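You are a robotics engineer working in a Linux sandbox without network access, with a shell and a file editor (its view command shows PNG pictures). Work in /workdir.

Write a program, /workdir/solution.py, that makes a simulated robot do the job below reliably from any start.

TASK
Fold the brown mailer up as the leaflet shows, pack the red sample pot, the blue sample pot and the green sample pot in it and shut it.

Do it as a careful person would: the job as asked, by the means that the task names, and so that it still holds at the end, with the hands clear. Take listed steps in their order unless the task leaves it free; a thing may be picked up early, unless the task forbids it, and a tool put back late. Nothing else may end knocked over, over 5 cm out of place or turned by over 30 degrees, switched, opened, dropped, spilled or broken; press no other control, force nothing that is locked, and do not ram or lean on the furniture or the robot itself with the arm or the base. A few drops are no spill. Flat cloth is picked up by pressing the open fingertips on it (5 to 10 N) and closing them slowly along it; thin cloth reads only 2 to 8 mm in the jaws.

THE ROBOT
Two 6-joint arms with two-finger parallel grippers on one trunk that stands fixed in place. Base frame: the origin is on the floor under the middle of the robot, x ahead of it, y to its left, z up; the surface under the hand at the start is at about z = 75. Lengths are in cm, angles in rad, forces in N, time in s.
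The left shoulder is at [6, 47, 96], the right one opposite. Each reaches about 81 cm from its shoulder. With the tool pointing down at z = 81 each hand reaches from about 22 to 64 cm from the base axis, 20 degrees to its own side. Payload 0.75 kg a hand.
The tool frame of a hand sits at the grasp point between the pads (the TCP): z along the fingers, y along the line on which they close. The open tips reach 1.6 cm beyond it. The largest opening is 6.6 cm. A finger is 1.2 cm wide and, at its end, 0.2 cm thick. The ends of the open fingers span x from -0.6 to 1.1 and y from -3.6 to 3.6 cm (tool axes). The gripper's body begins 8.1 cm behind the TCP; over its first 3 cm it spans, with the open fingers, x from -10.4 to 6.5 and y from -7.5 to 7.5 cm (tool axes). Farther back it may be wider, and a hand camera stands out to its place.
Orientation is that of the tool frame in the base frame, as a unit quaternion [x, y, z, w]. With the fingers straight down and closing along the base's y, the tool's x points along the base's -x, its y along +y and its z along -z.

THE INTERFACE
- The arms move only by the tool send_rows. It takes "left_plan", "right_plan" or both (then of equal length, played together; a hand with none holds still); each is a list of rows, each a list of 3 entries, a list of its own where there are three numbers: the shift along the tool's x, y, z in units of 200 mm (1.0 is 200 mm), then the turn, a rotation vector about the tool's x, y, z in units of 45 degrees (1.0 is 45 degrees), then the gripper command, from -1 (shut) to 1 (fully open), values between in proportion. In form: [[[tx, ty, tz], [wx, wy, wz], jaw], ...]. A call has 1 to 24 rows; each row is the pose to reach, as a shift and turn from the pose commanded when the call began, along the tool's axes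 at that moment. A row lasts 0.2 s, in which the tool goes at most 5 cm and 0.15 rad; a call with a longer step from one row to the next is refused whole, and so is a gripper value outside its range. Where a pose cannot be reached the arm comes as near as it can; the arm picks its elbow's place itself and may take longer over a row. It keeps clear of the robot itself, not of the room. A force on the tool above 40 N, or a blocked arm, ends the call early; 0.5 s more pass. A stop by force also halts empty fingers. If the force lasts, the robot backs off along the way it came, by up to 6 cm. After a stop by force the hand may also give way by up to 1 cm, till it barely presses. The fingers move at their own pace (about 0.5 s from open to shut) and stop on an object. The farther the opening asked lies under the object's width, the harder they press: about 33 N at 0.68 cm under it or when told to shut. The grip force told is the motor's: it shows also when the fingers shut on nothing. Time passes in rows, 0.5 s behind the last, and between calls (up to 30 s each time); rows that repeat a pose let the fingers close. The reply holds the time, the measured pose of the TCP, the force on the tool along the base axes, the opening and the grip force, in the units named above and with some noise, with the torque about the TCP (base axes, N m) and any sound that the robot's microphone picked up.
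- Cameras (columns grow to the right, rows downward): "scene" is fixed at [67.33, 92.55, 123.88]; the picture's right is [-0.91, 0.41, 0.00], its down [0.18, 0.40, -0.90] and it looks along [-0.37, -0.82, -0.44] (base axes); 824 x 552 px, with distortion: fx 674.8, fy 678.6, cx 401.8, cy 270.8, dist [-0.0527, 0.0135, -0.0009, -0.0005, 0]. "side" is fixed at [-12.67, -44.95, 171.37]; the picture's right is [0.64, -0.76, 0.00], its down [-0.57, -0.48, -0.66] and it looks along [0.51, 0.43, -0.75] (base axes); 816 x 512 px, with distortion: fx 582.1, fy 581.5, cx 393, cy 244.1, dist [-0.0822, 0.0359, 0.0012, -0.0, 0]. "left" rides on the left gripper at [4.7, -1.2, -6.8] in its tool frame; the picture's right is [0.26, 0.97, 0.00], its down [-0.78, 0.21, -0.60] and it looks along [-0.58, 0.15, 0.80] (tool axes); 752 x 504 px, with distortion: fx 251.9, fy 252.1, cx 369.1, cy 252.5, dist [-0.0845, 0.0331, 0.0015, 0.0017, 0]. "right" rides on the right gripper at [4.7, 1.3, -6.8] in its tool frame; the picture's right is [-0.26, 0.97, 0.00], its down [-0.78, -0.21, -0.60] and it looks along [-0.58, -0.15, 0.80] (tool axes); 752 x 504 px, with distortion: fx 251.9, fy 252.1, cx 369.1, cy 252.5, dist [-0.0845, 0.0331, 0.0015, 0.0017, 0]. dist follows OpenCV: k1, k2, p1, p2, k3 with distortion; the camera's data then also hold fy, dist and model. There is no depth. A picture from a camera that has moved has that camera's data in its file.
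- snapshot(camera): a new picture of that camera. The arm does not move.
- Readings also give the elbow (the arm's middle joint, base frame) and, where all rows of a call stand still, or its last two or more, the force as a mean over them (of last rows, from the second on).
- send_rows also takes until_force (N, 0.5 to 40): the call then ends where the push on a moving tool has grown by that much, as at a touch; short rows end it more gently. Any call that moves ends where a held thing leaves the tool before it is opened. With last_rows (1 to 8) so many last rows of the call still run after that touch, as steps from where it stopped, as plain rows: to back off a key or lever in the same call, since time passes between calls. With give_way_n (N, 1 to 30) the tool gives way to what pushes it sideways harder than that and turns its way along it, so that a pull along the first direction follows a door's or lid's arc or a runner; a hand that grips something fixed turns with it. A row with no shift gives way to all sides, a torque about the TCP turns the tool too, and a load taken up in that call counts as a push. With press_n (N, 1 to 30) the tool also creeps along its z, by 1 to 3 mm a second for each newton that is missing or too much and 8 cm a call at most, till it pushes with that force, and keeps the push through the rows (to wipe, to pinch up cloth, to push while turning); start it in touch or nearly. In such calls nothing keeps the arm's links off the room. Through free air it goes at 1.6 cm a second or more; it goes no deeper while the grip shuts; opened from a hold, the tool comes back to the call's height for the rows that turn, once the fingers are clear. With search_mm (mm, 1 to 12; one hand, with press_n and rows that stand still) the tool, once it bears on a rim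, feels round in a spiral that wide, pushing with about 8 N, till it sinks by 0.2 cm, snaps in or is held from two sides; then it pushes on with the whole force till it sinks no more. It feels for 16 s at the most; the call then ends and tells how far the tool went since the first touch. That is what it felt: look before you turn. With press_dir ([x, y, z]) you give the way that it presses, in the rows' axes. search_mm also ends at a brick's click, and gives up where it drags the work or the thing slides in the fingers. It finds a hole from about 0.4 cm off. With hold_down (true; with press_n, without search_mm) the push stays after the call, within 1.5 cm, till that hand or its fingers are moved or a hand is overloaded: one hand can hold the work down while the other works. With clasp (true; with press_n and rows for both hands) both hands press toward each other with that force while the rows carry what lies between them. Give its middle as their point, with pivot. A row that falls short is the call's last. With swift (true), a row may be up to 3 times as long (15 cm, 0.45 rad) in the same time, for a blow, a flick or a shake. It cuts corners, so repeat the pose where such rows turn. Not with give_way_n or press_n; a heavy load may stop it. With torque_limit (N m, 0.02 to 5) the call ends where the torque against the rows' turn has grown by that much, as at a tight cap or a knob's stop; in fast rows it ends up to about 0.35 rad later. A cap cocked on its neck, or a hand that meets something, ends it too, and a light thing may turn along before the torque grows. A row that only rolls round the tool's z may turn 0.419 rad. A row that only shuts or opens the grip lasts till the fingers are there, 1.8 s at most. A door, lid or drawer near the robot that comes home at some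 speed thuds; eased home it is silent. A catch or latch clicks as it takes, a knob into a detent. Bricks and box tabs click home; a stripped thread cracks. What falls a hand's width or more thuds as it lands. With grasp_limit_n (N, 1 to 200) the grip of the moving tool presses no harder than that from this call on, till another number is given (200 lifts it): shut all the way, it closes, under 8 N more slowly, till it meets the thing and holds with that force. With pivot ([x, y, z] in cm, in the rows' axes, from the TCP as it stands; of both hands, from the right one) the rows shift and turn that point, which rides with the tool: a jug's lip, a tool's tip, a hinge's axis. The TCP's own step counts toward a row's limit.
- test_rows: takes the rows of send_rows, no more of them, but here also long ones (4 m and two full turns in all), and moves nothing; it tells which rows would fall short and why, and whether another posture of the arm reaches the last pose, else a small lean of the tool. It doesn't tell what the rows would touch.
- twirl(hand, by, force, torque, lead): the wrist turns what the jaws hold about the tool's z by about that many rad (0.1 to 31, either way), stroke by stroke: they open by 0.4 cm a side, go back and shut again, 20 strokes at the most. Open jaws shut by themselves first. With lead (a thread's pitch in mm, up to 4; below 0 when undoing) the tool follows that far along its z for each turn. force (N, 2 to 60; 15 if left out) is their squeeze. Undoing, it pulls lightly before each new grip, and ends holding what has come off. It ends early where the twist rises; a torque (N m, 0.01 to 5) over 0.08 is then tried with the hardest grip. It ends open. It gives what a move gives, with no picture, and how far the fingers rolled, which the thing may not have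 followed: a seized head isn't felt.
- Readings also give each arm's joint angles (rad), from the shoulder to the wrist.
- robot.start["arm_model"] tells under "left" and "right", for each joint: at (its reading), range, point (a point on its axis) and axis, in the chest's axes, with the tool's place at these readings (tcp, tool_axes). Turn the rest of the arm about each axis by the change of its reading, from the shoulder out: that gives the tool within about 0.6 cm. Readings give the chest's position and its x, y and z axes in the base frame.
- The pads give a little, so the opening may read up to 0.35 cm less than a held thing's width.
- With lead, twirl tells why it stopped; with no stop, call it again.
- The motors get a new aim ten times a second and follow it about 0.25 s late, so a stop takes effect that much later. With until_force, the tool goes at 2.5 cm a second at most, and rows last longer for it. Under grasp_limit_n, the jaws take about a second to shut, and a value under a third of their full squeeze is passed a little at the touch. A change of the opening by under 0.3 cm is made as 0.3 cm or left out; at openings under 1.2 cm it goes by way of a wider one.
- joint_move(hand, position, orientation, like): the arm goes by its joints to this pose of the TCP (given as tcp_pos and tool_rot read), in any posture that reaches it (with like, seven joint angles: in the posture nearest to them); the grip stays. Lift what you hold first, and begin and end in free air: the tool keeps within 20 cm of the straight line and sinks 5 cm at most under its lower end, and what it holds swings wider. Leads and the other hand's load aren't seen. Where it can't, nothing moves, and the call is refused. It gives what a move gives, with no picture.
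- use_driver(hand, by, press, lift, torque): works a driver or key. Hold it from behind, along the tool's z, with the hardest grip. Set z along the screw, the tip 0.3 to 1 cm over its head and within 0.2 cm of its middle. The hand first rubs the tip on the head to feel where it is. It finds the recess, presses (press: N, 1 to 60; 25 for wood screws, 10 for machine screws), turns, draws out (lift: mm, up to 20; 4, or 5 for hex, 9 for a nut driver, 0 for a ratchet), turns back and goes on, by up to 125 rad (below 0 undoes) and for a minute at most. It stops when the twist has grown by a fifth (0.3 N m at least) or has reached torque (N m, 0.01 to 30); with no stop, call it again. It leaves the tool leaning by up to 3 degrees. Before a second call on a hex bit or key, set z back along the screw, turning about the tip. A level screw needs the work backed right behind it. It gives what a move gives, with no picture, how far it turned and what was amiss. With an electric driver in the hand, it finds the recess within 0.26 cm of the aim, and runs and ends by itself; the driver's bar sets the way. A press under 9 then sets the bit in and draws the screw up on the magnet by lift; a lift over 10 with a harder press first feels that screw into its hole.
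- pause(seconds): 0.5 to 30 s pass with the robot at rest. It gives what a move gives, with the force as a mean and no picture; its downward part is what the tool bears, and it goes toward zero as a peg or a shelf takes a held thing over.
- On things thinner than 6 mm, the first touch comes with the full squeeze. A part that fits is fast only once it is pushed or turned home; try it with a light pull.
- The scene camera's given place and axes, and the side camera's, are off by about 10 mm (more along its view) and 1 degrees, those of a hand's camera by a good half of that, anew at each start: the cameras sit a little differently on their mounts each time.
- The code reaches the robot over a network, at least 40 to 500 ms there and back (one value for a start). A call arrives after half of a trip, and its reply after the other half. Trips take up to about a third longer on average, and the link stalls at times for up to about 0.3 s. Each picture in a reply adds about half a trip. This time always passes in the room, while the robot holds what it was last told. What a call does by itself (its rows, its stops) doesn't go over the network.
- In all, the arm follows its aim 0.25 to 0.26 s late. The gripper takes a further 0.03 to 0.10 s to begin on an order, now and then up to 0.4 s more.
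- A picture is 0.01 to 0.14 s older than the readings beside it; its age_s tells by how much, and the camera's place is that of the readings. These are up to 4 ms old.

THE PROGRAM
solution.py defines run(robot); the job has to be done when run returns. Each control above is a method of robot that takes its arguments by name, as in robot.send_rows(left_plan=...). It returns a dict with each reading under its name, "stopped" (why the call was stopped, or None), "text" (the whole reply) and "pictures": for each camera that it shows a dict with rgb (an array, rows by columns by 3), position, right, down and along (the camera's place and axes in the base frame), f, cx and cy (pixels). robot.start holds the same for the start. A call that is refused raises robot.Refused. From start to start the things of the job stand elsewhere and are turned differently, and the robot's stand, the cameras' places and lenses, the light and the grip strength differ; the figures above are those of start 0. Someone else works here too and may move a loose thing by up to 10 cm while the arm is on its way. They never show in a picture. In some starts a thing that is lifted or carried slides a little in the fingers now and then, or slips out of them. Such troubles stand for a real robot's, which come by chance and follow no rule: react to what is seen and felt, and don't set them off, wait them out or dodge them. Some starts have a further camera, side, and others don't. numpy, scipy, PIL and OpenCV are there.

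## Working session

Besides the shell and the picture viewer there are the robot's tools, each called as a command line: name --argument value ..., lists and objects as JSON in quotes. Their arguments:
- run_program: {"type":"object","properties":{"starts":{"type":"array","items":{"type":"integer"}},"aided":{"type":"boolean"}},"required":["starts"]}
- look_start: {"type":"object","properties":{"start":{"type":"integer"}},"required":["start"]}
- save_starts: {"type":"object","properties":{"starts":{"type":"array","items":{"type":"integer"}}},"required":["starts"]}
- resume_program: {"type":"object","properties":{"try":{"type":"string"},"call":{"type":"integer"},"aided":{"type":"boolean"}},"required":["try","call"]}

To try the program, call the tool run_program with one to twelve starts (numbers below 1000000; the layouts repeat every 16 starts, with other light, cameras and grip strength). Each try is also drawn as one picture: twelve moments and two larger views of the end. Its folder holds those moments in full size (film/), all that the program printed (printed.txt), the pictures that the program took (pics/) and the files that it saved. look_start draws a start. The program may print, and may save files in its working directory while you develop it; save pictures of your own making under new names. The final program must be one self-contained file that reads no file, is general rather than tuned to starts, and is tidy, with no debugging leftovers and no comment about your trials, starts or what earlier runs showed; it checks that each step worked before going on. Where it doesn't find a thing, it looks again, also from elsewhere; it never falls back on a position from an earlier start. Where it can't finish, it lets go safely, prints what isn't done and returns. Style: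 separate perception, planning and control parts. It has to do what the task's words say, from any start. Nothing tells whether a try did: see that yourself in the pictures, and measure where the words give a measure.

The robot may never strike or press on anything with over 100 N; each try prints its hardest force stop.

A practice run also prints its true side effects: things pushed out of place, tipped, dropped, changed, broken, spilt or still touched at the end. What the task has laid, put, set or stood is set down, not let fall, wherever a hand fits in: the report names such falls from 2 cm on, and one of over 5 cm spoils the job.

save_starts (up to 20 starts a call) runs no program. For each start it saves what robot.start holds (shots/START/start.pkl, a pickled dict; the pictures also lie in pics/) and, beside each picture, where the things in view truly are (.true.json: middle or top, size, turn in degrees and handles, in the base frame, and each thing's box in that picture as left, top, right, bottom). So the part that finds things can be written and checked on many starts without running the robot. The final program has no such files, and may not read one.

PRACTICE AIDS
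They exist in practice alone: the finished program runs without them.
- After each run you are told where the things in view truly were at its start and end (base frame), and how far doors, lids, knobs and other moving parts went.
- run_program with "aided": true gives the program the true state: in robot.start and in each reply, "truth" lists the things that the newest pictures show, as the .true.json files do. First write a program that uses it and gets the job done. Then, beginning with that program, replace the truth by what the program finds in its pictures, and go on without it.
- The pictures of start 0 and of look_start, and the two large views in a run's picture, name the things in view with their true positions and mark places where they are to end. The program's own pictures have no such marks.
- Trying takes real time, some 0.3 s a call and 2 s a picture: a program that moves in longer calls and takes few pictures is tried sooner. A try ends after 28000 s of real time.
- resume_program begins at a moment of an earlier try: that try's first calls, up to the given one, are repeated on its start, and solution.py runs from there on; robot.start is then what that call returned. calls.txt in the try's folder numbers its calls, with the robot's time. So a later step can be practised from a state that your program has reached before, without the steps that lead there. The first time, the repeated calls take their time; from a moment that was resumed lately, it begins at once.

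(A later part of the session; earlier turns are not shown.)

```bash
cd /workdir && cat src/f_job.py
```

```text
# ======================================================================================
# The job
# ======================================================================================

class Job:
    PARKING = {"left": (27, 46, 99), "right": (27, -20, 101)}

    def __init__(self, robot):
        self.link = Link(robot)
        self.hands = {name: Hand(self.link, name) for name in HANDS}
        self.left, self.right = self.hands.values()
        self.room, self.holder, self.held_at, self.shapes = Room(self.hands), None, None, [{}]

    @property
    def mailer(self):
        return self.room.mailer

    def hand_on(self, side):
        return self.hands[SIDE_NAMES[side]]

    def steps(self):
        steps = [("find the mailer", self.calibrate), ("find the pots", self.find_pots)]
        steps += [(f"raise the {wall} wall", partial(self.raise_wall, end)) for end, wall in END_NAMES.items()]
        for side in (-1, 1):
            steps += [(f"fold the {ear_name(end, side)} in", partial(self.fold_ear, end, side)) for end in END_NAMES]
            steps += [(f"fold and lock the {SIDE_NAMES[side]} wall", partial(self.lock_side, side))]
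        steps += [(f"pack the {colour} pot", partial(self.pack, colour)) for colour in COLOURS]
        return steps + [("fold the tuck flap and the wings", self.fold_flaps), ("shut the lid", self.shut)]

    def attempt(self, step, tries=4):
        """Does a step, and after a trouble clears the hands, looks anew and tries again."""
        for count in range(tries):
            try:
                if count and self.room.board is not None:
                    self.look(self.left)
                    self.find_pots()
                step()
                return True
            except Trouble as trouble:
                print(f"Trouble: {trouble}.")
                self.clear_hands()
        return False

    # ---- getting about

    def travel(self, hand, q, width=OPEN):
        if abs(hand.way.width - width) > 0.05:
            hand.change(width=width, rest=2)
        for posture in self.room.route(hand, q, width):
            for leg in straight_legs(hand.arm, hand.q, posture):
                hand.jump(leg)

    def begin(self, hand, *paths):
        """Brings the hand to the start of the first of these paths for which there is room; gives that path."""
        others, best = self.room.other(hand).balls(), (None, -0.2, None)
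        for ways in paths:
            q, margin = self.room.best_posture(hand, ways, others)
            if margin > best[1]:
                best = (q, margin + 0.3, ways)
            if margin > 0.6:
                break
        q, _, ways = best
        if q is None:
            raise Trouble(f"the {hand.name} arm has no room for its path")
        self.travel(hand, q, ways[0].width)
        hand.trim()
        return ways

    def reach(self, hand, *paths):
        """Brings the hand exactly to the second way of one of these paths; gives the rest of that path."""
        ways = self.begin(hand, *paths)
        hand.follow(ways[1:2], step=1.0)
        hand.settle()
        return ways[2:]

    def park(self, hand):
        q = hand.posture(pose(leaning(0, 0), self.PARKING[hand.name]), np.array([0, 0, 2, 0, 1, 0]))
        if np.abs(q - hand.q).max() > 0.05:
            self.travel(hand, q)

    def let_go(self, hand, distance=6.0):
        """Eases off, opens the fingers and draws them straight back."""
        hand.follow([Way(hand.tip(), hand.way.width)])
        hand.change(width=max(min(hand.width() + 3.3, OPEN), hand.way.width), rest=3)
        if hand is self.holder:
            self.holder = None
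        hand.draw_back(distance)

    def clear_hands(self):
        """Sets the mailer down, lets go of it and takes both hands away, as far as that can be done."""
        if self.mailer is None:
            return
        for hand in sorted(self.hands.values(), key=lambda hand: hand is self.holder):
            if hand is self.holder:
                with suppress(Trouble):
                    self.carry(set_down(self.mailer.place))
            if self.room.free_gap(hand, hand.width())(hand.joints()) < 1.5:
                try:
                    self.let_go(hand)
                except Trouble:
                    with suppress(Trouble):
                        hand.shift(6 * UP)
        self.holder, self.room.mailer = None, self.mailer.placed(set_down(self.mailer.place))
        for hand in self.hands.values():
            with suppress(Trouble):
                self.park(hand)

    # ---- finding things

    def view(self, hand):
        view = self.link.view(hand.name)
        view.camera = hand.tip() @ hand.mount
        return view.hide(self.room.blinds(hand, hand.balls()))

    def view_from(self, hand, points, azimuths, leans, distances, attempt=0):
        """A picture of the points from the nearest fit viewpoint, or from a later one on a new attempt."""
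        options = self.room.viewpoints(hand, points, azimuths, leans, distances, 32)
        if not options:
            raise Trouble(f"the {hand.name} hand finds no viewpoint")
        options.sort(key=lambda q: np.abs(q - hand.q).sum())
        self.travel(hand, options[min(8 * attempt, len(options) - 1)])
        self.link.wait(0.5)
        return self.view(hand)

    def find_blank(self):
        """Finds the flat blank roughly, in any camera."""
        for camera in ("scene", *HANDS, "scene"):
            view = self.link.view(camera).hide(np.vstack([hand.balls()[FINGER_BALLS:] for hand in self.hands.values()
                                                          if hand.name != camera]))
            guess = search_mailer(view, Mailer(on_table(38, 15, 0)), span=28, turn=180, step=2.0)
            fit = fit_mailer([view], guess, camera_slack=sigmas_of(1, 2))
            if fit.match > 0.85 and fit.edges > 80:
                self.room.mailer = fit.mailer
                return
        raise Trouble("the mailer is not in sight")

    def calibrate(self):
        """Finds the cameras' mounts and the joints' offsets, with the flat blank as a target."""
        self.find_blank()
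        for hand in self.hands.values():
            mount = find_mount(self.view(hand), hand.mount, hand.width())
            self.park(hand)
            mount = find_mount(self.view(hand), hand.mount, hand.width()) if mount is None else mount
            if mount is None:
                raise Trouble(f"the {hand.name} camera does not show its fingers")
            hand.mount = mount
        shots = [shot for hand in (self.right, self.left) for shot in self.shoot_blank(hand)]
        offsets, place, misfits = fit_offsets({n: h.arm for n, h in self.hands.items()}, shots, self.mailer.place)
        if misfits.max() > 2.5:
            raise Trouble("the pictures of the blank do not agree")
        for name, hand in self.hands.items():
            hand.calibrate(offsets[name])
        self.room.mailer = Mailer(place)

    def shoot_blank(self, hand):
        target, shots = self.mailer.point(4, 0, 0), []
        azimuths = (-150, 50) if hand is self.left else (0, 130)
        options = self.room.viewpoints(hand, self.mailer.points()[::20], azimuths, (0, 50), (26, 34), 80)
        for q in telling_postures(hand, options, target, 9):
            self.travel(hand, q)
            self.link.wait(0.5)
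            camera = locate_camera(self.view(hand), self.mailer)
            if camera is not None:
                shots.append((hand.name, hand.readings(), camera @ inverse(hand.mount)))
            if len(shots) == 5:
                self.park(hand)
                return shots
        raise Trouble(f"the {hand.name} camera does not see the blank well")

    def spot_pot(self, view, colour, near, half):
        """Notes where a pot stands, if the picture shows it."""
        found = find_pot(view, colour, near, near[2], half)
        found = None if found is None else find_pot(view, colour, found, self.room.pot_top(found)[2], 4)
        if found is not None:
            self.room.pots[colour] = found
        return found is not None

    def find_pots(self):
        """Finds the pots that are not yet packed and the board that they stand on."""
        wanted = [colour for colour in COLOURS if not self.room.packed(colour)]
        if not wanted:
            return
        known = [self.room.pots[colour] for colour in wanted if colour in self.room.pots]
        target = np.mean(known, 0) if known else np.array([37.0, -12.0, TABLE + BOARD + POT_HEIGHT])
        around, missing = at_height(14 * np.transpose(cos_sin(np.arange(0, 360, 15))), 0), set(wanted)
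        for attempt in range(5):
            view = self.view_from(self.right, target + around, (-30, 110), (0, 15), (26, 34), attempt)
            seen = [colour for colour in wanted if self.spot_pot(view, colour, target, 28)]
            missing -= set(seen)
            if seen:
                target = np.mean([self.room.pots[colour] for colour in seen], 0)
                board = find_board(view, [self.room.pots[colour] for colour in seen])
                self.room.board = self.room.board if board is None else board
            if not missing and self.room.board is not None:
                for colour in seen:
                    self.spot_pot(view, colour, self.room.pots[colour], 4)
                return self.park(self.right)
        raise Trouble("the pots are not all in sight")

    def expect(self, *shapes):
        """Notes the shapes that the next look may find, the likeliest first."""
        self.shapes = list(shapes)

    def look(self, hand, azimuths=(-150, -30), leans=(10, 40)):
        """Measures where the mailer stands and how far the creases in question are folded."""
        self.room.mailer, turn = self.mailer.folded(self.shapes[0]), heading_of(self.mailer.place)
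        hinges = {name: 4 for name, angle in self.mailer.angles.items() if 15 < angle < 80 or name in END_NAMES.values()}
        hinges |= {name: 15 for shape in self.shapes for name in shape}
        for attempt in range(4):
            view = self.view_from(hand, self.mailer.points()[::20], np.add(azimuths, turn), leans, (27, 34), attempt)
            fit = recognise(view, [self.mailer.folded(shape) for shape in self.shapes], hinges,
                            HELD if self.holder else STANDING)
            if fit.match > 0.95 and fit.edges > 50:
                self.room.mailer, self.shapes = fit.mailer, [{}]
                return
        raise Trouble("the mailer does not look as it should")

    def look_from(self, side):
        self.look(self.hand_on(side), (-70 * side, -20 * side), (25, 55))

    # ---- the front and back walls

    def drag(self, goal):
        """Slides the flat blank toward a place under the left hand's open fingertips."""
        hand, places = self.left, self.room.drag_leg(goal)
        press = max(drag_presses(hand.arm, blend(places[0], places[-1], 0.5)), key=lambda press: min(
            self.room.best_posture(hand, [Way(place @ press) for place in places])[1],
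            card_gap([Way(press)], self.mailer.angles), self.room.ENOUGH))
        path = [Way(place @ press) for place in places]
        self.begin(hand, [Way(shifted(path[0].pose, 4 * UP)), *path])
        hand.shift(-3 * UP)
        hand.touch_down(1.0, 18)
        sunk = UP * (hand.way.pose[2, 3] - path[0].pose[2, 3])
        self.room.mailer = self.mailer.placed(places[-1])
        hand.follow(dragging([shifted(way.pose, sunk) for way in path], 18))
        hand.shift(hand.error() * [1, 1, 0])
        hand.let_up()

    def tow(self, goal):
        """Slides the mailer to a place by its upright lid."""
        hand, places = self.left, self.room.slide_route(goal)
        holds = [lid_hold(1, lean) for lean in (75, 65, 85)]
        ways = self.reach(hand, *([*placed(self.upright_lid(), hold), *(Way(place @ hold[-1].pose, 0.0) for place in places),
                                   *placed(goal, hold[:1])] for hold in holds))
        if hand.grip() < 0.1:
            raise Trouble("the fingers missed the lid")
        self.room.mailer = self.mailer.placed(goal).folded({"back": 88})
        hand.follow([Way(shifted(way.pose, 0.3 * UP), 0.0) for way in ways[:-1]], step=0.8, turn=0.04)
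        hand.settle(0.2)
        hand.shift(-0.3 * UP)
        self.let_go(hand, 8.5)

    def slide(self, goal):
        for _ in range(9):
            distance, angle = apart(self.mailer.place, goal)
            if distance < 1.0 and angle < 0.06:
                return
            (self.tow if self.mailer.angles["back"] > 60 else self.drag)(goal)
            self.look(self.left)
        raise Trouble("the mailer does not slide to its place")

    def pin(self, hold):
        ways = self.begin(self.right, placed(self.mailer.place, hold))
        self.right.follow([Way(shifted(ways[-1].pose, UP))])
        self.right.touch_down(1.0, 20)

    def lift_ear(self, end):
        """Lifts a flat left ear by its edge and holds it till it stays half up."""
        hand, outward, ear = self.left, self.mailer.direction(0, 1, 0), ear_name(end, 1)
        arc = placed(self.mailer.place, [ear_lift(end, angle) for angle in range(0, 96, 5)])
        start = shifted(arc[0].pose, 0.8 * outward)
        self.begin(hand, [Way(shifted(start, 4 * UP)), *arc])
        self.expect({ear: 50}, {ear: 25}, {ear: 0})
        hand.follow([Way(shifted(start, UP))])
        hand.touch_down(1.0, 0.5)
        hand.shift(-0.9 * outward, step=0.1, push=arc[0].push - 0.3 * UP)
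        met = hand.tip()[:3, 3] - arc[0].pose[:3, 3]
        arc = [way._replace(pose=shifted(way.pose, met)) for way in arc]
        hand.follow(arc, step=0.4)
        self.link.wait(6)
        hand.follow(eased(arc[15:9:-1]))
        hand.shift(2 * outward)
        hand.shift(6 * UP)
        self.look(hand)

    def swing_wall(self, end):
        hand, wall, ear, twin = self.left, END_NAMES[end], ear_name(end, 1), ear_name(end, -1)
        place, angles = self.mailer.place, (self.mailer.angles[wall], self.mailer.angles[ear])
        swing, back = (placed(place, ways) for ways in (wall_swing(end, angles[0]), wall_return(end)))
        self.reach(hand, [*placed(place, [ear_grasp(end, *angles, out=out, width=3) for out in (5, 0)]), *swing, *back])
        self.expect({wall: 86, ear: 6, twin: -15}, *({wall: a, ear: e, twin: 0} for a in (0, 30, 60) for e in (10, 45)))
        if hand.grip() < 0.12:
            raise Trouble(f"the fingers missed the {ear}")
        hand.follow(swing, step=1.0, turn=0.08)
        self.link.wait(25)
        hand.follow(back[:-2], step=1.0)
        self.link.wait(3)
        hand.follow(back[-2:-1])
        hand.change(width=4, rest=3)
        hand.follow(back[-1:])

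    def raise_wall(self, end):
        """Folds the front or back wall up by its left ear, while the right hand pins the blank down."""
        wall, ear = END_NAMES[end], ear_name(end, 1)
        paths = [[ear_grasp(end, 0, 50, out=4.5, width=3), ear_grasp(end, 0, 50), *wall_swing(end, 0), *wall_return(end)],
< truncated lines 306-335 >
...l):
        """The holder's path with the mailer to a place, just clear of the table."""
        grip = inverse(self.mailer.place) @ self.holder.way.pose
        grip[:3, :3] = fingers_along(grip[:3, 2] * [0, 1, 1], grip[:3, 1] * [1, 0, 0])
        return [Way(shifted(place, 0.7 * UP) @ grip, 0.0) for place in (self.mailer.place, *self.room.slide_route(goal), goal)]

    def carry(self, goal):
        hand = self.holder
        hand.follow(self.carrying(goal), step=1.2, turn=0.06)
        hand.settle(0.2)
        hand.shift(-0.8 * UP, step=0.3)
        hand.settle(0.35)
        self.room.mailer, self.held_at = self.mailer.placed(goal), goal
        if hand.width() < 0.1:
            self.holder = None
            raise Trouble("the mailer slipped out of the fingers")

    def move_to(self, spot, side):
        """Sets the mailer down at a spot, with the hand that holds it or else the one on this side."""
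        if self.holder and self.room.margin(self.holder, self.carrying(spot), self.holder.q, None) < -0.2:
            hand = self.holder
            self.carry(set_down(self.mailer.place))
            self.let_go(hand)
            self.park(hand)
            self.look(self.left)
        if not self.holder:
            self.take_hold(self.hand_on(side), wall_hold(side, 0.8, 40, 180), spot)
        self.carry(spot)
        self.let_go(self.holder)

    def hold_at(self, side, hold, goal, bent):
        """Has the other hand hold the mailer at a place for work on this side."""
        hand, worker = self.hand_on(-side), self.hand_on(side)
        if self.holder or self.room.best_posture(hand, placed(self.mailer.place, hold))[1] < 0.3:
            self.move_to(set_down(goal), side)
            self.room.mailer = self.mailer.folded(lying_flat(self.mailer.angles))
        self.park(worker)
        self.take_hold(hand, hold, goal)
        self.carry(goal)
        self.room.mailer = self.mailer.folded(bent)
        self.check_hold(side)

    def check_hold(self, side):
        """Looks at the held mailer from this side, and puts it right where it has slid in the fingers."""
        for _ in range(3):
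            self.look_from(side)
            distance, angle = apart(self.mailer.place, self.held_at)
            if distance < 1.2 and angle < 0.07:
                return
            self.carry(self.held_at)
        raise Trouble("the mailer does not follow the hand that holds it")

    # ---- the side walls

    def tip_up(self, side):
        """Raises this side of the mailer off the table, so that the hand there gets at its ears and under its strip."""
        if self.holder is self.hand_on(-side) and self.mailer.direction(0, side, 0)[2] > 0.12:
            return
        shape, (tilt, bent) = self.mailer.angles, tipping(side, self.mailer.angles)
        paths = [ear_fold(end, side, shape[wall]) for end, wall in END_NAMES.items()]
        work = Work(self.hand_on(-side), balanced_holds(-side), self.hand_on(side), [*paths, strip_raise(side)])
        place, hold = self.room.choose_place((37, 17, 0), shape | bent, work, tilt)
        self.hold_at(side, hold, place, bent)

    @staticmethod
    def pinch_flap(hand, ways, width):
        """Pushes a flap over and pinches it toward its panel."""
        hand.follow(ways, step=0.4)
        hand.follow([Way(ways[-1].pose, width)], rest=5)

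    @staticmethod
    def leave_flap(hand, ways):
        hand.follow(eased(ways[-1:]), rest=2)
        hand.follow(eased(ways[-2:-5:-1]), step=0.5)
        hand.draw_back(5)

    def fold_ear(self, end, side):
        hand, wall, ear = self.hand_on(side), END_NAMES[end], ear_name(end, side)
        self.tip_up(side)
        ways = self.reach(hand, *(placed(self.mailer.place, ear_fold(end, side, self.mailer.angles[wall], lean))
                                  for lean in (64, 60)))
        self.room.mailer = self.mailer.folded({wall: 88})
        self.expect({ear: 92}, {ear: 25})
        self.pinch_flap(hand, ways, 1.2)
        self.link.wait(8)
        self.leave_flap(hand, ways)
        self.check_hold(side)
        if self.mailer.angles[ear] < 70:
            raise Trouble(f"the {ear} does not stay folded")

    def raise_strip(self, side):
        hand = self.hand_on(side)
        self.tip_up(side)
        ways = self.reach(hand, *(placed(self.mailer.place, strip_raise(side, lean)) for lean in (70, 66, 74)))
        self.expect(*(strip_shape(side, *angles) for angles in ((53, 80), (25, 35), (0, 0))))
        hand.follow(ways, step=1.0)
        self.link.wait(10)
        hand.follow(eased(ways[-2:2:-1]), step=1.0)
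        hand.shift(self.mailer.direction(0, 4 * side, 1))
        self.look_from(side)

    def lower_side(self, side):
        """Sets this side down on the table; the right wall leans toward its hand, which is at the end of its reach."""
        shape = self.mailer.angles | lying_flat(self.mailer.angles)
        work = Work(self.hand_on(-side), aside_holds(-side), self.hand_on(side), [strip_roll(side)])
        tilt = turn_about(np.array([0, -STRIP_HINGE, 0]), [1, 0, 0], 9 if side < 0 else 0)
        place, hold = self.room.choose_place((35, 16, 10) if side < 0 else (38, 16, 0), shape, work, tilt)
        self.hold_at(side, hold, place, {})

    def latched(self, side):
        """Whether both tabs of this wall have clicked home; the right wall is the first."""
        return self.link.clicks >= (4 if side > 0 else 2)

    def roll_strip(self, side):
        """Rolls the raised strip over, lets its top yield, and draws the inner wall down into its slots."""
        hand, strip = self.hand_on(side), self.mailer.strip(side)
        ways = self.reach(hand, *(placed(self.mailer.place, strip_roll(side, *strip, tilt) + strip_pinch(side))
                                  for tilt in (27, 20, 35)))
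        self.expect(*(strip_shape(side, *angles) for angles in ((90, 270), (52, 162), (53, 84))))
        hand.insist(ways[:-2], self.holder, 4)
        self.link.wait(8)
        hand.insist(ways[-2:], self.holder, 4)
        hand.follow([Way(hand.tip(), 0.0, 2 * UP)], rest=5)
        try:
            hand.squeeze(10)
            for force in (8, 12, 16, 16):
                if not self.latched(side) and apply(inverse(self.mailer.place), hand.tip()[:3, 3])[2] > 1.6:
                    hand.follow([Way(hand.tip(), 0.0, -force * UP)], rest=6)
            hand.follow([Way(hand.tip(), 0.0, -3 * UP)])
        finally:
            hand.squeeze(200, 3.0)
        self.let_go(hand)
        self.look_from(side)

    def press_strip(self, side):
        hand = self.hand_on(side)
        self.reach(hand, *(placed(self.mailer.place, ways) for ways in strip_presses(side)))
        hand.touch_down(1.0, 12)
        for force in (16, 22, 26):
            if not self.latched(side):
                hand.change(push=-force * UP, rest=8)
        hand.let_up()

    def lock_side(self, side):
        """Folds the outer wall up and rolls the inner wall over the ears into its slots."""
        if self.mailer.strip(side)[0] < 35:
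            self.raise_strip(side)
        if self.mailer.strip(side)[0] < 35:
            raise Trouble(f"the {SIDE_NAMES[side]} wall does not stay up")
        self.lower_side(side)
        if not self.mailer.rolled(side):
            self.roll_strip(side)
        if not self.mailer.rolled(side):
            raise Trouble(f"the {SIDE_NAMES[side]} wall does not stay rolled in")
        self.room.mailer = self.mailer.folded(strip_shape(side, 90, 270))
        if not self.latched(side):
            self.press_strip(side)
        if not self.latched(side):
            print(f"The {SIDE_NAMES[side]} wall stands, but its tabs were not heard to click.")

    # ---- the pots

    def make_room(self):
        """Leaves the tray standing free where the hands have room to pack and shut it."""
        unheld = [setting_down(pot_release(colour)) for colour in COLOURS]
        work = Work(self.right, [wing_fold(-1)], self.left, [tuck_roll(), wing_fold(1)],
                    [*unheld, shutting(tray_shape() | {"tuck": 72})])
        liked = (37, max(17, self.room.board[:, 1].max() + 17), 5)
        place, _ = self.room.without(*COLOURS).choose_place(liked, self.mailer.angles, work)
        if self.holder or max(apart(place, self.mailer.place)) > 0.03:
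            inside = {colour: apply(inverse(self.mailer.place), self.room.pots.pop(colour))
                      for colour in COLOURS if self.room.packed(colour)}
            self.move_to(place, 1)
            self.park(self.right)
            self.look(self.left)
            self.room.pots |= {colour: self.mailer.point(*pot) for colour, pot in inside.items()}

    def take_pot(self, hand, colour, ways):
        """Looks at the pot from just above it and takes it; False if it stands elsewhere by now."""
        planned = self.room.pots[colour]
        self.travel(hand, self.room.without(colour).best_posture(hand, ways)[0], POT_OPENING)
        hand.trim()
        hand.settle()
        if not self.spot_pot(self.view(hand), colour, planned, 14):
            raise Trouble(f"the {colour} pot is not where it was")
        moved = self.room.pots[colour] - planned
        if np.linalg.norm(moved) > 1.2:
            return False
        hand.follow([Way(shifted(way.pose, moved), way.width) for way in ways[:2]], step=1.0)
        hand.settle()
        if not 3.2 < hand.grip() < 4.2:
            raise Trouble(f"the fingers missed the {colour} pot")
        return True

    def put_pot(self, hand, colour, release, rise):
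        """Carries the held pot over and sets it down; where that fails, puts it back."""
        trail = [hand.way.pose, shifted(hand.way.pose, rise * UP)]
        del self.room.pots[colour]
        try:
            hand.follow([Way(trail[-1], 0.0)], step=1.0)
            route = self.room.pot_route(hand, release)
            hand.follow([Way(T, 0.0) for T in route], step=1.6, turn=0.08)
            trail += route
            if hand.width() < 3.2:
                raise Trouble(f"the {colour} pot slipped out of the fingers")
            hand.settle()
            if hand is self.left and not self.mailer_stays(hand):
                raise Trouble("the mailer has been moved")
            hand.follow([Way(shifted(release, UP), 0.0)], step=1.0)
            hand.settle()
        except Trouble:
            hand.follow([Way(T, 0.0) for T in trail[::-1]], step=1.2, turn=0.08)
            raise
        else:
            hand.shift(-1.15 * UP, step=0.25)
        finally:
            self.room.pots[colour] = self.room.pot_top(hand.tip()[:3, 3])
            hand.change(width=POT_LOOSE, rest=3)
            hand.shift(7 * UP, step=1.0)

    def mailer_stays(self, hand):
        """Whether the mailer, seen past a held pot, is still where it was."""
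        fit = fit_mailer([self.view(hand).hide(np.array([[*hand.tip()[:3, 3], 3.0]]))], self.mailer)
        return fit.match > 0.85 and apart(fit.mailer.place, self.mailer.place)[0] < 0.8

    def pack(self, colour):
        """The left hand packs the pot; one that it cannot reach is first set nearer by the right hand."""
        self.make_room()
        for _ in range(5):
            if self.room.packed(colour):
                return
            hand, ways = self.room.choose_transfer(colour)
            self.park(self.room.other(hand))
            if self.take_pot(hand, colour, ways):
                self.put_pot(hand, colour, ways[-1].pose, 8.0 if hand is self.left else 1.8)
                if not self.spot_pot(self.view(hand), colour, self.room.pots[colour], 8):
                    raise Trouble(f"the {colour} pot is not where it was set down")
        raise Trouble(f"the {colour} pot does not get into the mailer")

    # ---- the lid

    def upright_lid(self):
        return self.mailer.carrying("lid", {"back": 90, "lid": 0})

    def roll_tuck(self):
        hand = self.left
        ways = self.reach(hand, *(placed(self.upright_lid(), tuck_roll(lean)) for lean in (84, 76, 92)))
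        if hand.grip() < 0.1:
            raise Trouble("the fingers missed the tuck flap")
        hand.follow(ways[:-4], step=1.0)
        self.link.wait(10)
        hand.follow(ways[-4:-1], step=1.0)
        self.let_go(hand, 4)
        self.room.mailer = self.mailer.folded({"tuck": 72})

    def fold_wing(self, side):
        """Pinches a wing against the lid and presses the mailer down by it; gives the way back."""
        hand = self.hand_on(side)
        ways = self.reach(hand, *(placed(self.upright_lid(), wing_fold(side, lean)) for lean in (72, 64, 80)))
        self.room.mailer = self.mailer.folded({part_name(side, "wing"): 100})
        self.pinch_flap(hand, ways, 0.9)
        if hand.grip() < 0.4:
            raise Trouble(f"the {part_name(side, 'wing')} is not between the fingers")
        hand.change(push=-8 * UP)
        return ways

    def fold_flaps(self):
        """Folds the tuck flap and the wings; one hand always holds the lid for the other."""
        self.make_room()
        self.expect({"lid": 0})
        self.look(self.left)
        wings, angles = [part_name(side, "wing") for side in SIDE_NAMES], self.mailer.angles
        self.expect(*({"lid": 0, "tuck": tuck, wings[0]: left, wings[1]: right}
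                      for tuck in (72, 0) for left in (100, 0) for right in (100, 0)))
        if angles[wings[1]] > 30:
            self.fold_wing(-1)
        else:
            self.reach(self.right, *(placed(self.upright_lid(), lid_hold(-1, lean)) for lean in (75, 65)))
            if self.right.grip() < 0.1:
                raise Trouble("the fingers missed the lid")
            self.right.change(push=-8 * UP)
        if angles["tuck"] < 55:
            self.roll_tuck()
        left_way = self.fold_wing(1)
        self.let_go(self.right, 9)
        right_way = self.fold_wing(-1)
        self.link.wait(10)
        self.leave_flap(self.left, left_way)
        self.leave_flap(self.right, right_way)
        self.park(self.right)
        self.look_from(1)
        if self.mailer.angles["tuck"] < 55 or min(self.mailer.angles[wing] for wing in wings) < 80:
            raise Trouble("the lid's flaps do not stay folded")

    def shut(self):
        hand, angles = self.left, self.mailer.angles
        ways = self.reach(hand, placed(self.mailer.place, shutting(angles)))
        self.expect(*({"back": 90, "lid": lid, "tuck": tuck} for lid, tuck in ((90, 90), (70, 95), (45, 72), (20, 72))))
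        hand.follow(ways, step=0.5, turn=0.06)
        self.link.wait(25)
        hand.let_up()
        self.look(hand, (-110, -50), (60, 72))
        if self.mailer.angles["lid"] < 83:
            raise Trouble("the lid does not stay shut")
        self.park(hand)


def run(robot):
    job = Job(robot)
    steps = job.steps()
    for index, (_, step) in enumerate(steps):
        if not job.attempt(step):
            print("Not done: " + "; ".join(name for name, _ in steps[index:]) + ".")
            return
    print("The mailer is folded, packed and shut.")
```

```bash
cd /workdir && sed -n 303,338p src/f_job.py; cat src/e_move.py; cat src/a_base.py
```

```text
        """Folds the front or back wall up by its left ear, while the right hand pins the blank down."""
        wall, ear = END_NAMES[end], ear_name(end, 1)
        paths = [[ear_grasp(end, 0, 50, out=4.5, width=3), ear_grasp(end, 0, 50), *wall_swing(end, 0), *wall_return(end)],
                 [ear_lift(end, angle) for angle in (0, 45, 95)]]
        towing = [lid_hold(1)] if self.mailer.angles["back"] > 60 else []
        if self.mailer.angles[wall] < 70:
            goal, hold = self.room.choose_place((39, 19, 0) if end > 0 else (43, 19, -10), self.mailer.angles,
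                                                Work(self.right, strip_holds(), self.left, paths, towing))
            self.slide(goal)
            self.pin(hold)
            self.look(self.left)
            for _ in range(3):
                if self.mailer.angles[ear] + self.mailer.angles[wall] < 35:
                    self.lift_ear(end)
            if self.mailer.angles[ear] + self.mailer.angles[wall] < 35:
                raise Trouble(f"the {ear} does not come up")
            self.swing_wall(end)
            self.right.let_up()
            self.park(self.right)
            self.look(self.left)
        if self.mailer.angles[wall] < 70:
            raise Trouble(f"the {wall} wall does not stay up")

    # ---- holding and carrying the mailer by its front wall

    def take_hold(self, hand, hold, goal):
        """Takes the front wall between the fingers, in a posture that serves at the goal too."""
        self.reach(hand, [*placed(self.mailer.place, hold), Way(goal @ hold[-1].pose, 0.0)])
        if not 0.1 < hand.grip() < 0.7:
            raise Trouble("the fingers missed the front wall")
        self.holder = hand

    def carrying(self, goal):
        """The holder's path with the mailer to a place, just clear of the table."""
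        grip = inverse(self.mailer.place) @ self.holder.way.pose
        grip[:3, :3] = fingers_along(grip[:3, 2] * [0, 1, 1], grip[:3, 1] * [1, 0, 0])
# ======================================================================================
# Control
# ======================================================================================

class Refusal(Trouble):
    """The robot did not take an order."""


class Link:
    """The robot, with its newest readings and the number of clicks that it has heard."""
    clicks = 0

    def __init__(self, robot):
        self.robot, self.reply = robot, robot.start

    def call(self, control, **arguments):
        try:
            self.reply = getattr(self.robot, control)(**arguments)
        except self.robot.Refused as refusal:
            raise Refusal(f"{control} was refused: {refusal}") from refusal
        self.clicks += "".join(re.findall("heard: .*", self.reply["text"])).count("click")
        return self.reply

    def wait(self, seconds):
        self.call("pause", seconds=seconds)

    def view(self, camera):
        return View(self.robot.snapshot(camera=camera)["pictures"][camera])


class Hand:
    """Leads one soft arm along true tip poses, making up for its joints' offsets, sag, friction and give."""
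    STIFFNESS = np.array([43, 265, 227, 10, 37, 10.4]) * 100
    PLAY = np.array([2.5, 16, 6.5, 2.5, 3, 2.5]) * 1e-3
    TURNING = np.array([0.6, 1.0, 0.8, 0.3, 0.5, 0.3])
    SAG = np.array([0, -0.021, -0.007, 0, 0, 0])

    def __init__(self, link, name):
        self.link, self.name, self.arm = link, name, Arm(link.reply, name)
        self.offsets, self.bias, self.drift = np.zeros(6), np.zeros(6), np.zeros(6)
        self.mount = inverse(self.tip()) @ View(link.reply["pictures"][name]).camera
        self.way = Way(self.tip(), self.width())
        self.restart()

    def read(self, key):
        return self.link.reply[f"{self.name}_{key}"]

    def readings(self):
        return np.array(self.read("joint angles"))[JOINTS]

    def joints(self):
        return self.readings() + self.offsets

    def tip(self):
        return self.arm.forward(self.joints())

    def width(self):
        return self.read("grip_width")

    def balls(self):
        return self.arm.balls(self.joints(), self.width())

    def within_limits(self, q):
        return self.arm.room(q - self.offsets)

    def posture(self, T, near):
        options = [q for q in self.arm.postures(T) if self.within_limits(q) > 0.02]
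        return min(options, key=lambda q: np.abs(q - near).sum(), default=None)

    def restart(self):
        """Takes the measured pose as the commanded one, as the robot does after a stop."""
        self.q = self.loaded = self.joints()
        self.motors, self.way = self.readings(), Way(self.tip(), self.way.width)

    def calibrate(self, offsets):
        change, self.offsets = offsets - self.offsets, offsets
        self.q, self.loaded = self.q + change, self.loaded + change
        self.way = self.way._replace(pose=self.arm.forward(self.q))

    def aim(self, way):
        """Advances to a way; gives the motor angles that bring the tip there with its push."""
        q = self.posture(way.pose, self.q)
        if q is None or np.abs(q - self.q).max() > 0.7:
            raise Trouble(f"the {self.name} arm cannot follow its path")
        T, points, axes = self.arm.chain(q)
        loaded = q + np.cross(axes, T[:3, 3] - points) @ way.push / self.STIFFNESS
        self.drift = np.clip(self.drift + (loaded - self.loaded) / 0.002, -1, 1)
        self.q, self.loaded, self.way = q, loaded, way
        return loaded - self.offsets + self.bias + self.PLAY * self.drift

    def tool(self, motors):
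        return self.arm.forward(motors) @ inverse(TIP)

    def targets(self, ways):
        """Advances along the ways; gives the motor angles and the opening for each."""
        state = (self.q, self.loaded, self.way, self.drift)
        try:
            return [(self.aim(way), way.width) for way in ways]
        except Trouble:
            self.q, self.loaded, self.way, self.drift = state
            raise

    def row(self, motors, width):
        step = inverse(self.tool(self.motors)) @ self.tool(motors)
        return [(step[:3, 3] / 20).tolist(), (rot_log(step[:3, :3]) / (np.pi / 4)).tolist(),
                float(np.clip(2 * width / OPEN - 1, -1, 1))]

    def play(self, ways, **options):
        """Goes through the ways, about one a row, and goes on where a flap springs out of the fingers."""
        rows, last = [], self.motors
        for motors, width in self.targets(ways):
            count = int(np.max(np.divide(apart(self.tool(last), self.tool(motors)), (4.0, 0.12)))) + 1
            rows += [(last + (motors - last) * (i + 1) / count, width) for i in range(count)]
            last = motors
        while rows:
            call = rows[:24]
            reply = self.link.call("send_rows", **{f"{self.name}_plan": [self.row(*row) for row in call]}, **options)
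            if sprung := re.search(r"row (\d+).*left the tool", reply["stopped"] or ""):
                self.motors, rows = self.readings(), rows[int(sprung[1]):] or rows[-1:]
            elif reply["stopped"] or "now the measured one" in reply["text"]:
                self.way = self.way._replace(width=call[-1][1])
                self.restart()
                raise Trouble(f"a move was stopped: {reply['stopped']}")
            elif short := re.search(r"out of reach.*?row (\d+)", reply["text"]):
                reached = [(self.motors, self.width()), *call][int(short[1]) - 1:][:2]
                self.way = self.way._replace(width=reached[1][1])
                self.restart()
                self.motors = (reached[0][0] + reached[1][0]) / 2
                raise Trouble(f"the {self.name} arm fell short of its path")
            else:
                self.motors, rows = call[-1][0], rows[24:]

    def follow(self, ways, step=1.5, turn=0.09, rest=1):
        self.play(subdivide(self.way, ways, step, turn) + ways[-1:] * rest)

    def stiffness(self):
        """The stiffness (N/cm) of the tip against card, which gives a little too."""
        T, points, axes = self.arm.chain(self.q)
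        levers = np.cross(axes, T[:3, 3] - points)
        return np.linalg.inv(levers.T @ (levers / self.STIFFNESS[:, None]) + 0.15 * np.eye(3))

    def insist(self, ways, holder, limit):
        """Goes through the ways one by one, adding up to limit to their push where the work holds the tip back.

        The ways move along with the hand that holds the work, as far as that gives way."""
        start, extra = holder.tip(), np.zeros(3)
        for way in ways:
            give = difference(holder.tip(), start) * [1, 1, 0, 0, 0, 1]
            way, = placed(nudged(start, give) @ inverse(start), [way])
            self.follow([way._replace(push=way.push + extra)], step=0.4, rest=0)
            extra = extra + 0.75 * self.stiffness() @ self.error()
            extra *= limit / max(np.linalg.norm(extra), limit)

    def change(self, rest=1, **changes):
        self.follow([self.way._replace(**changes)], rest=rest)

    def shift(self, shift, step=1.5, **changes):
        self.follow([self.way._replace(pose=shifted(self.way.pose, shift), **changes)], step)

    def draw_back(self, distance):
        """Draws the fingers straight back by this distance, or as far as the arm can."""
        q, reached = self.q, np.zeros(3)
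        for shift in np.outer(np.linspace(0, -distance, 9), self.way.pose[:3, 2]):
            following = self.posture(shifted(self.way.pose, shift), q)
            if following is None or np.abs(following - q).max() > 0.45:
                break
            q, reached = following, shift
        self.shift(reached)

    def jump(self, q):
        """Goes to a posture by the joints; where the robot finds no way, by rows along the joints' line."""
        drift = np.sign(q - self.q)
        motors = np.clip(q - self.offsets + self.SAG + self.PLAY * drift, *(self.arm.limits + [0.02, -0.02]).T)
        T = self.tool(motors)
        try:
            self.link.call("joint_move", hand=self.name, position=T[:3, 3].tolist(),
                           orientation=Rotation.from_matrix(T[:3, :3]).as_quat().tolist(),
                           like=np.insert(motors, 2, 0.0).tolist())
            self.q, self.loaded, self.motors, self.way = q, q, motors, Way(self.arm.forward(q), self.way.width)
            self.bias, self.drift = self.SAG.copy(), drift
        except Refusal:
            line = np.linspace(self.q, q, int(np.abs(q - self.q).max() / 0.08) + 2)[1:]
            self.bias = self.SAG.copy()
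            self.play([Way(self.arm.forward(p), self.way.width) for p in (*line, q, q)])
        if self.link.reply["stopped"] or np.abs(self.joints() - q).max() > 0.15:
            self.restart()
            raise Trouble(f"the {self.name} arm did not get to its posture")

    def error(self):
        return self.way.pose[:3, 3] - self.tip()[:3, 3]

    def trim(self):
        """Learns, in free air, how far the joints rest from their aims."""
        self.bias = self.bias + self.q - self.joints()

    def settle(self, tolerance=0.15):
        """Brings the tip onto its aim, in free air, by the joints that count most in its error."""
        if np.linalg.norm(self.error()) > tolerance:
            self.link.wait(0.5)
        for _ in range(3):
            if np.linalg.norm(self.error()) < tolerance:
                break
            T, points, axes = self.arm.chain(self.q)
            levers = np.linalg.norm(np.cross(axes, T[:3, 3] - points), axis=1) + 3
            miss = self.q - self.joints()
            miss *= np.abs(miss) * levers > tolerance / 2
            self.drift = np.where(miss, self.TURNING * np.sign(miss), self.drift)
            self.bias = self.bias + 0.85 * miss
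            self.change(rest=3)

    def felt(self):
        """The force that the tip gives, from how far the joints are held off their motors."""
        T, points, axes = self.arm.chain(self.joints())
        torques = self.STIFFNESS * (self.motors - self.readings() - self.PLAY * self.drift - self.bias)
        trust = 1 / (0.7 * self.STIFFNESS * self.PLAY + 4)
        return np.linalg.lstsq(np.cross(axes, T[:3, 3] - points) * trust[:, None], torques * trust, rcond=None)[0]

    def touch_down(self, drop, force):
        """Sinks by about drop till the tips meet something, then presses with this force."""
        self.trim()
        self.shift(-UP * (drop + 0.3), step=0.3)
        for _ in range(4):
            if self.error()[2] < -0.25:
                return self.shift(-UP * self.error()[2], push=-UP * force)
            self.shift(-UP * 0.35)
        raise Trouble(f"the {self.name} hand found nothing to press on")

    def let_up(self):
        """Takes pressing fingertips off without dragging the work."""
        self.follow([Way(self.tip(), self.way.width, self.way.push)])
        self.change(push=np.zeros(3))
        self.shift(5 * UP)

    def grip(self):
        """Shuts the fingers; gives the thickness between them."""
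        self.change(width=0.0, rest=4)
        return self.width()

    def squeeze(self, force, width=0.0):
        """Moves the fingers to this opening, and from now on presses them together no harder than this."""
        self.play([self.way._replace(width=width)] * 6, grasp_limit_n=force)
"""Folds the brown mailer, packs the three sample pots in it and shuts it.

Lengths are in cm, forces in N, and angles in degrees (joint angles in rad).
The parts are: geometry, models, perception, planning, control and the job itself.
"""
import re
from collections import namedtuple
from contextlib import suppress
from copy import copy
from functools import partial

import cv2
import numpy as np
from scipy.optimize import least_squares
from scipy.sparse.csgraph import dijkstra
from scipy.spatial import cKDTree
from scipy.spatial.distance import cdist
from scipy.spatial.transform import Rotation

TABLE = 75.0
UP = np.array([0.0, 0.0, 1.0])
HANDS = ("left", "right")
COLOURS = ("red", "blue", "green")


class Trouble(Exception):
    """A step did not go as planned."""


# ======================================================================================
# Geometry
# ======================================================================================

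def unit(v):
    return np.asarray(v, float) / np.linalg.norm(v)


def cos_sin(degrees):
    return np.cos(np.radians(degrees)), np.sin(np.radians(degrees))


def pose(rotation, position):
    T = np.eye(4)
    T[:3, :3], T[:3, 3] = rotation, position
    return T


def inverse(T):
    return pose(T[:3, :3].T, -T[:3, :3].T @ T[:3, 3])


def apply(T, points):
    return np.asarray(points, float) @ T[:3, :3].T + T[:3, 3]


def shifted(T, shift):
    return pose(T[:3, :3], T[:3, 3] + shift)


def rot_exp(vector):
    return Rotation.from_rotvec(vector).as_matrix()


def rot_log(matrix):
    return Rotation.from_matrix(matrix).as_rotvec()


def rot_y(rad):
    c, s = np.cos(rad), np.sin(rad)
    return np.array([[c, 0, s], [0, 1.0, 0], [-s, 0, c]])


def rot_z(rad):
    c, s = np.cos(rad), np.sin(rad)
    return np.array([[c, -s, 0], [s, c, 0], [0, 0, 1.0]])


def turn_about(point, axis, degrees):
    """The motion that turns space about an axis through a point."""
    R = rot_exp(np.radians(degrees) * np.asarray(axis, float))
    return pose(R, point - R @ point)


def nudged(T, change):
    """T shifted by change[:3] and turned about its own origin by change[3:]."""
    return pose(rot_exp(change[3:]) @ T[:3, :3], T[:3, 3] + change[:3])


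def difference(A, B):
    """The change that nudges B into A."""
    return np.r_[A[:3, 3] - B[:3, 3], rot_log(A[:3, :3] @ B[:3, :3].T)]


def apart(A, B):
    """Distance (cm) and angle (rad) between two poses."""
    change = difference(A, B)
    return np.linalg.norm(change[:3]), np.linalg.norm(change[3:])


def blend(A, B, share):
    return nudged(A, share * difference(B, A))


def on_table(x, y, heading):
    return pose(rot_z(np.radians(heading)), [x, y, TABLE])


def heading_of(T):
    return np.degrees(np.arctan2(T[1, 0], T[0, 0]))


def spot_of(T):
    return np.r_[T[:2, 3], heading_of(T)]


def set_down(place):
    """The place flat on the table under a tipped or lifted one."""
    return on_table(*spot_of(place))


def leaning(azimuth, lean, roll=0.0):
    """Fingers leaning from straight down toward an azimuth; at roll 0 they close levelly."""
    azimuth, lean, roll = np.radians([azimuth, lean, roll])
    return rot_z(azimuth) @ rot_y(-lean) @ np.diag([-1.0, 1, -1]) @ rot_z(roll)


def fingers_along(direction, closing):
    z = unit(direction)
    y = unit(closing - z * (z @ closing))
    return np.c_[np.cross(y, z), y, z]


def polygon_grid(corners, step):
    """Points that fill a convex polygon."""
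    corners = np.array(corners, float)
    low, high = corners.min(0), corners.max(0)
    counts = np.maximum(np.round((high - low) / step), 1).astype(int)
    axes = [low[i] + (np.arange(counts[i]) + 0.5) * (high[i] - low[i]) / counts[i] for i in (0, 1)]
    grid = np.stack(np.meshgrid(*axes), -1).reshape(-1, 2)
    outline = corners.astype(np.float32)
    return grid[[cv2.pointPolygonTest(outline, tuple(map(float, p)), False) >= 0 for p in grid]]


def at_height(points, z):
    return np.c_[points, np.full(len(points), z)]
```

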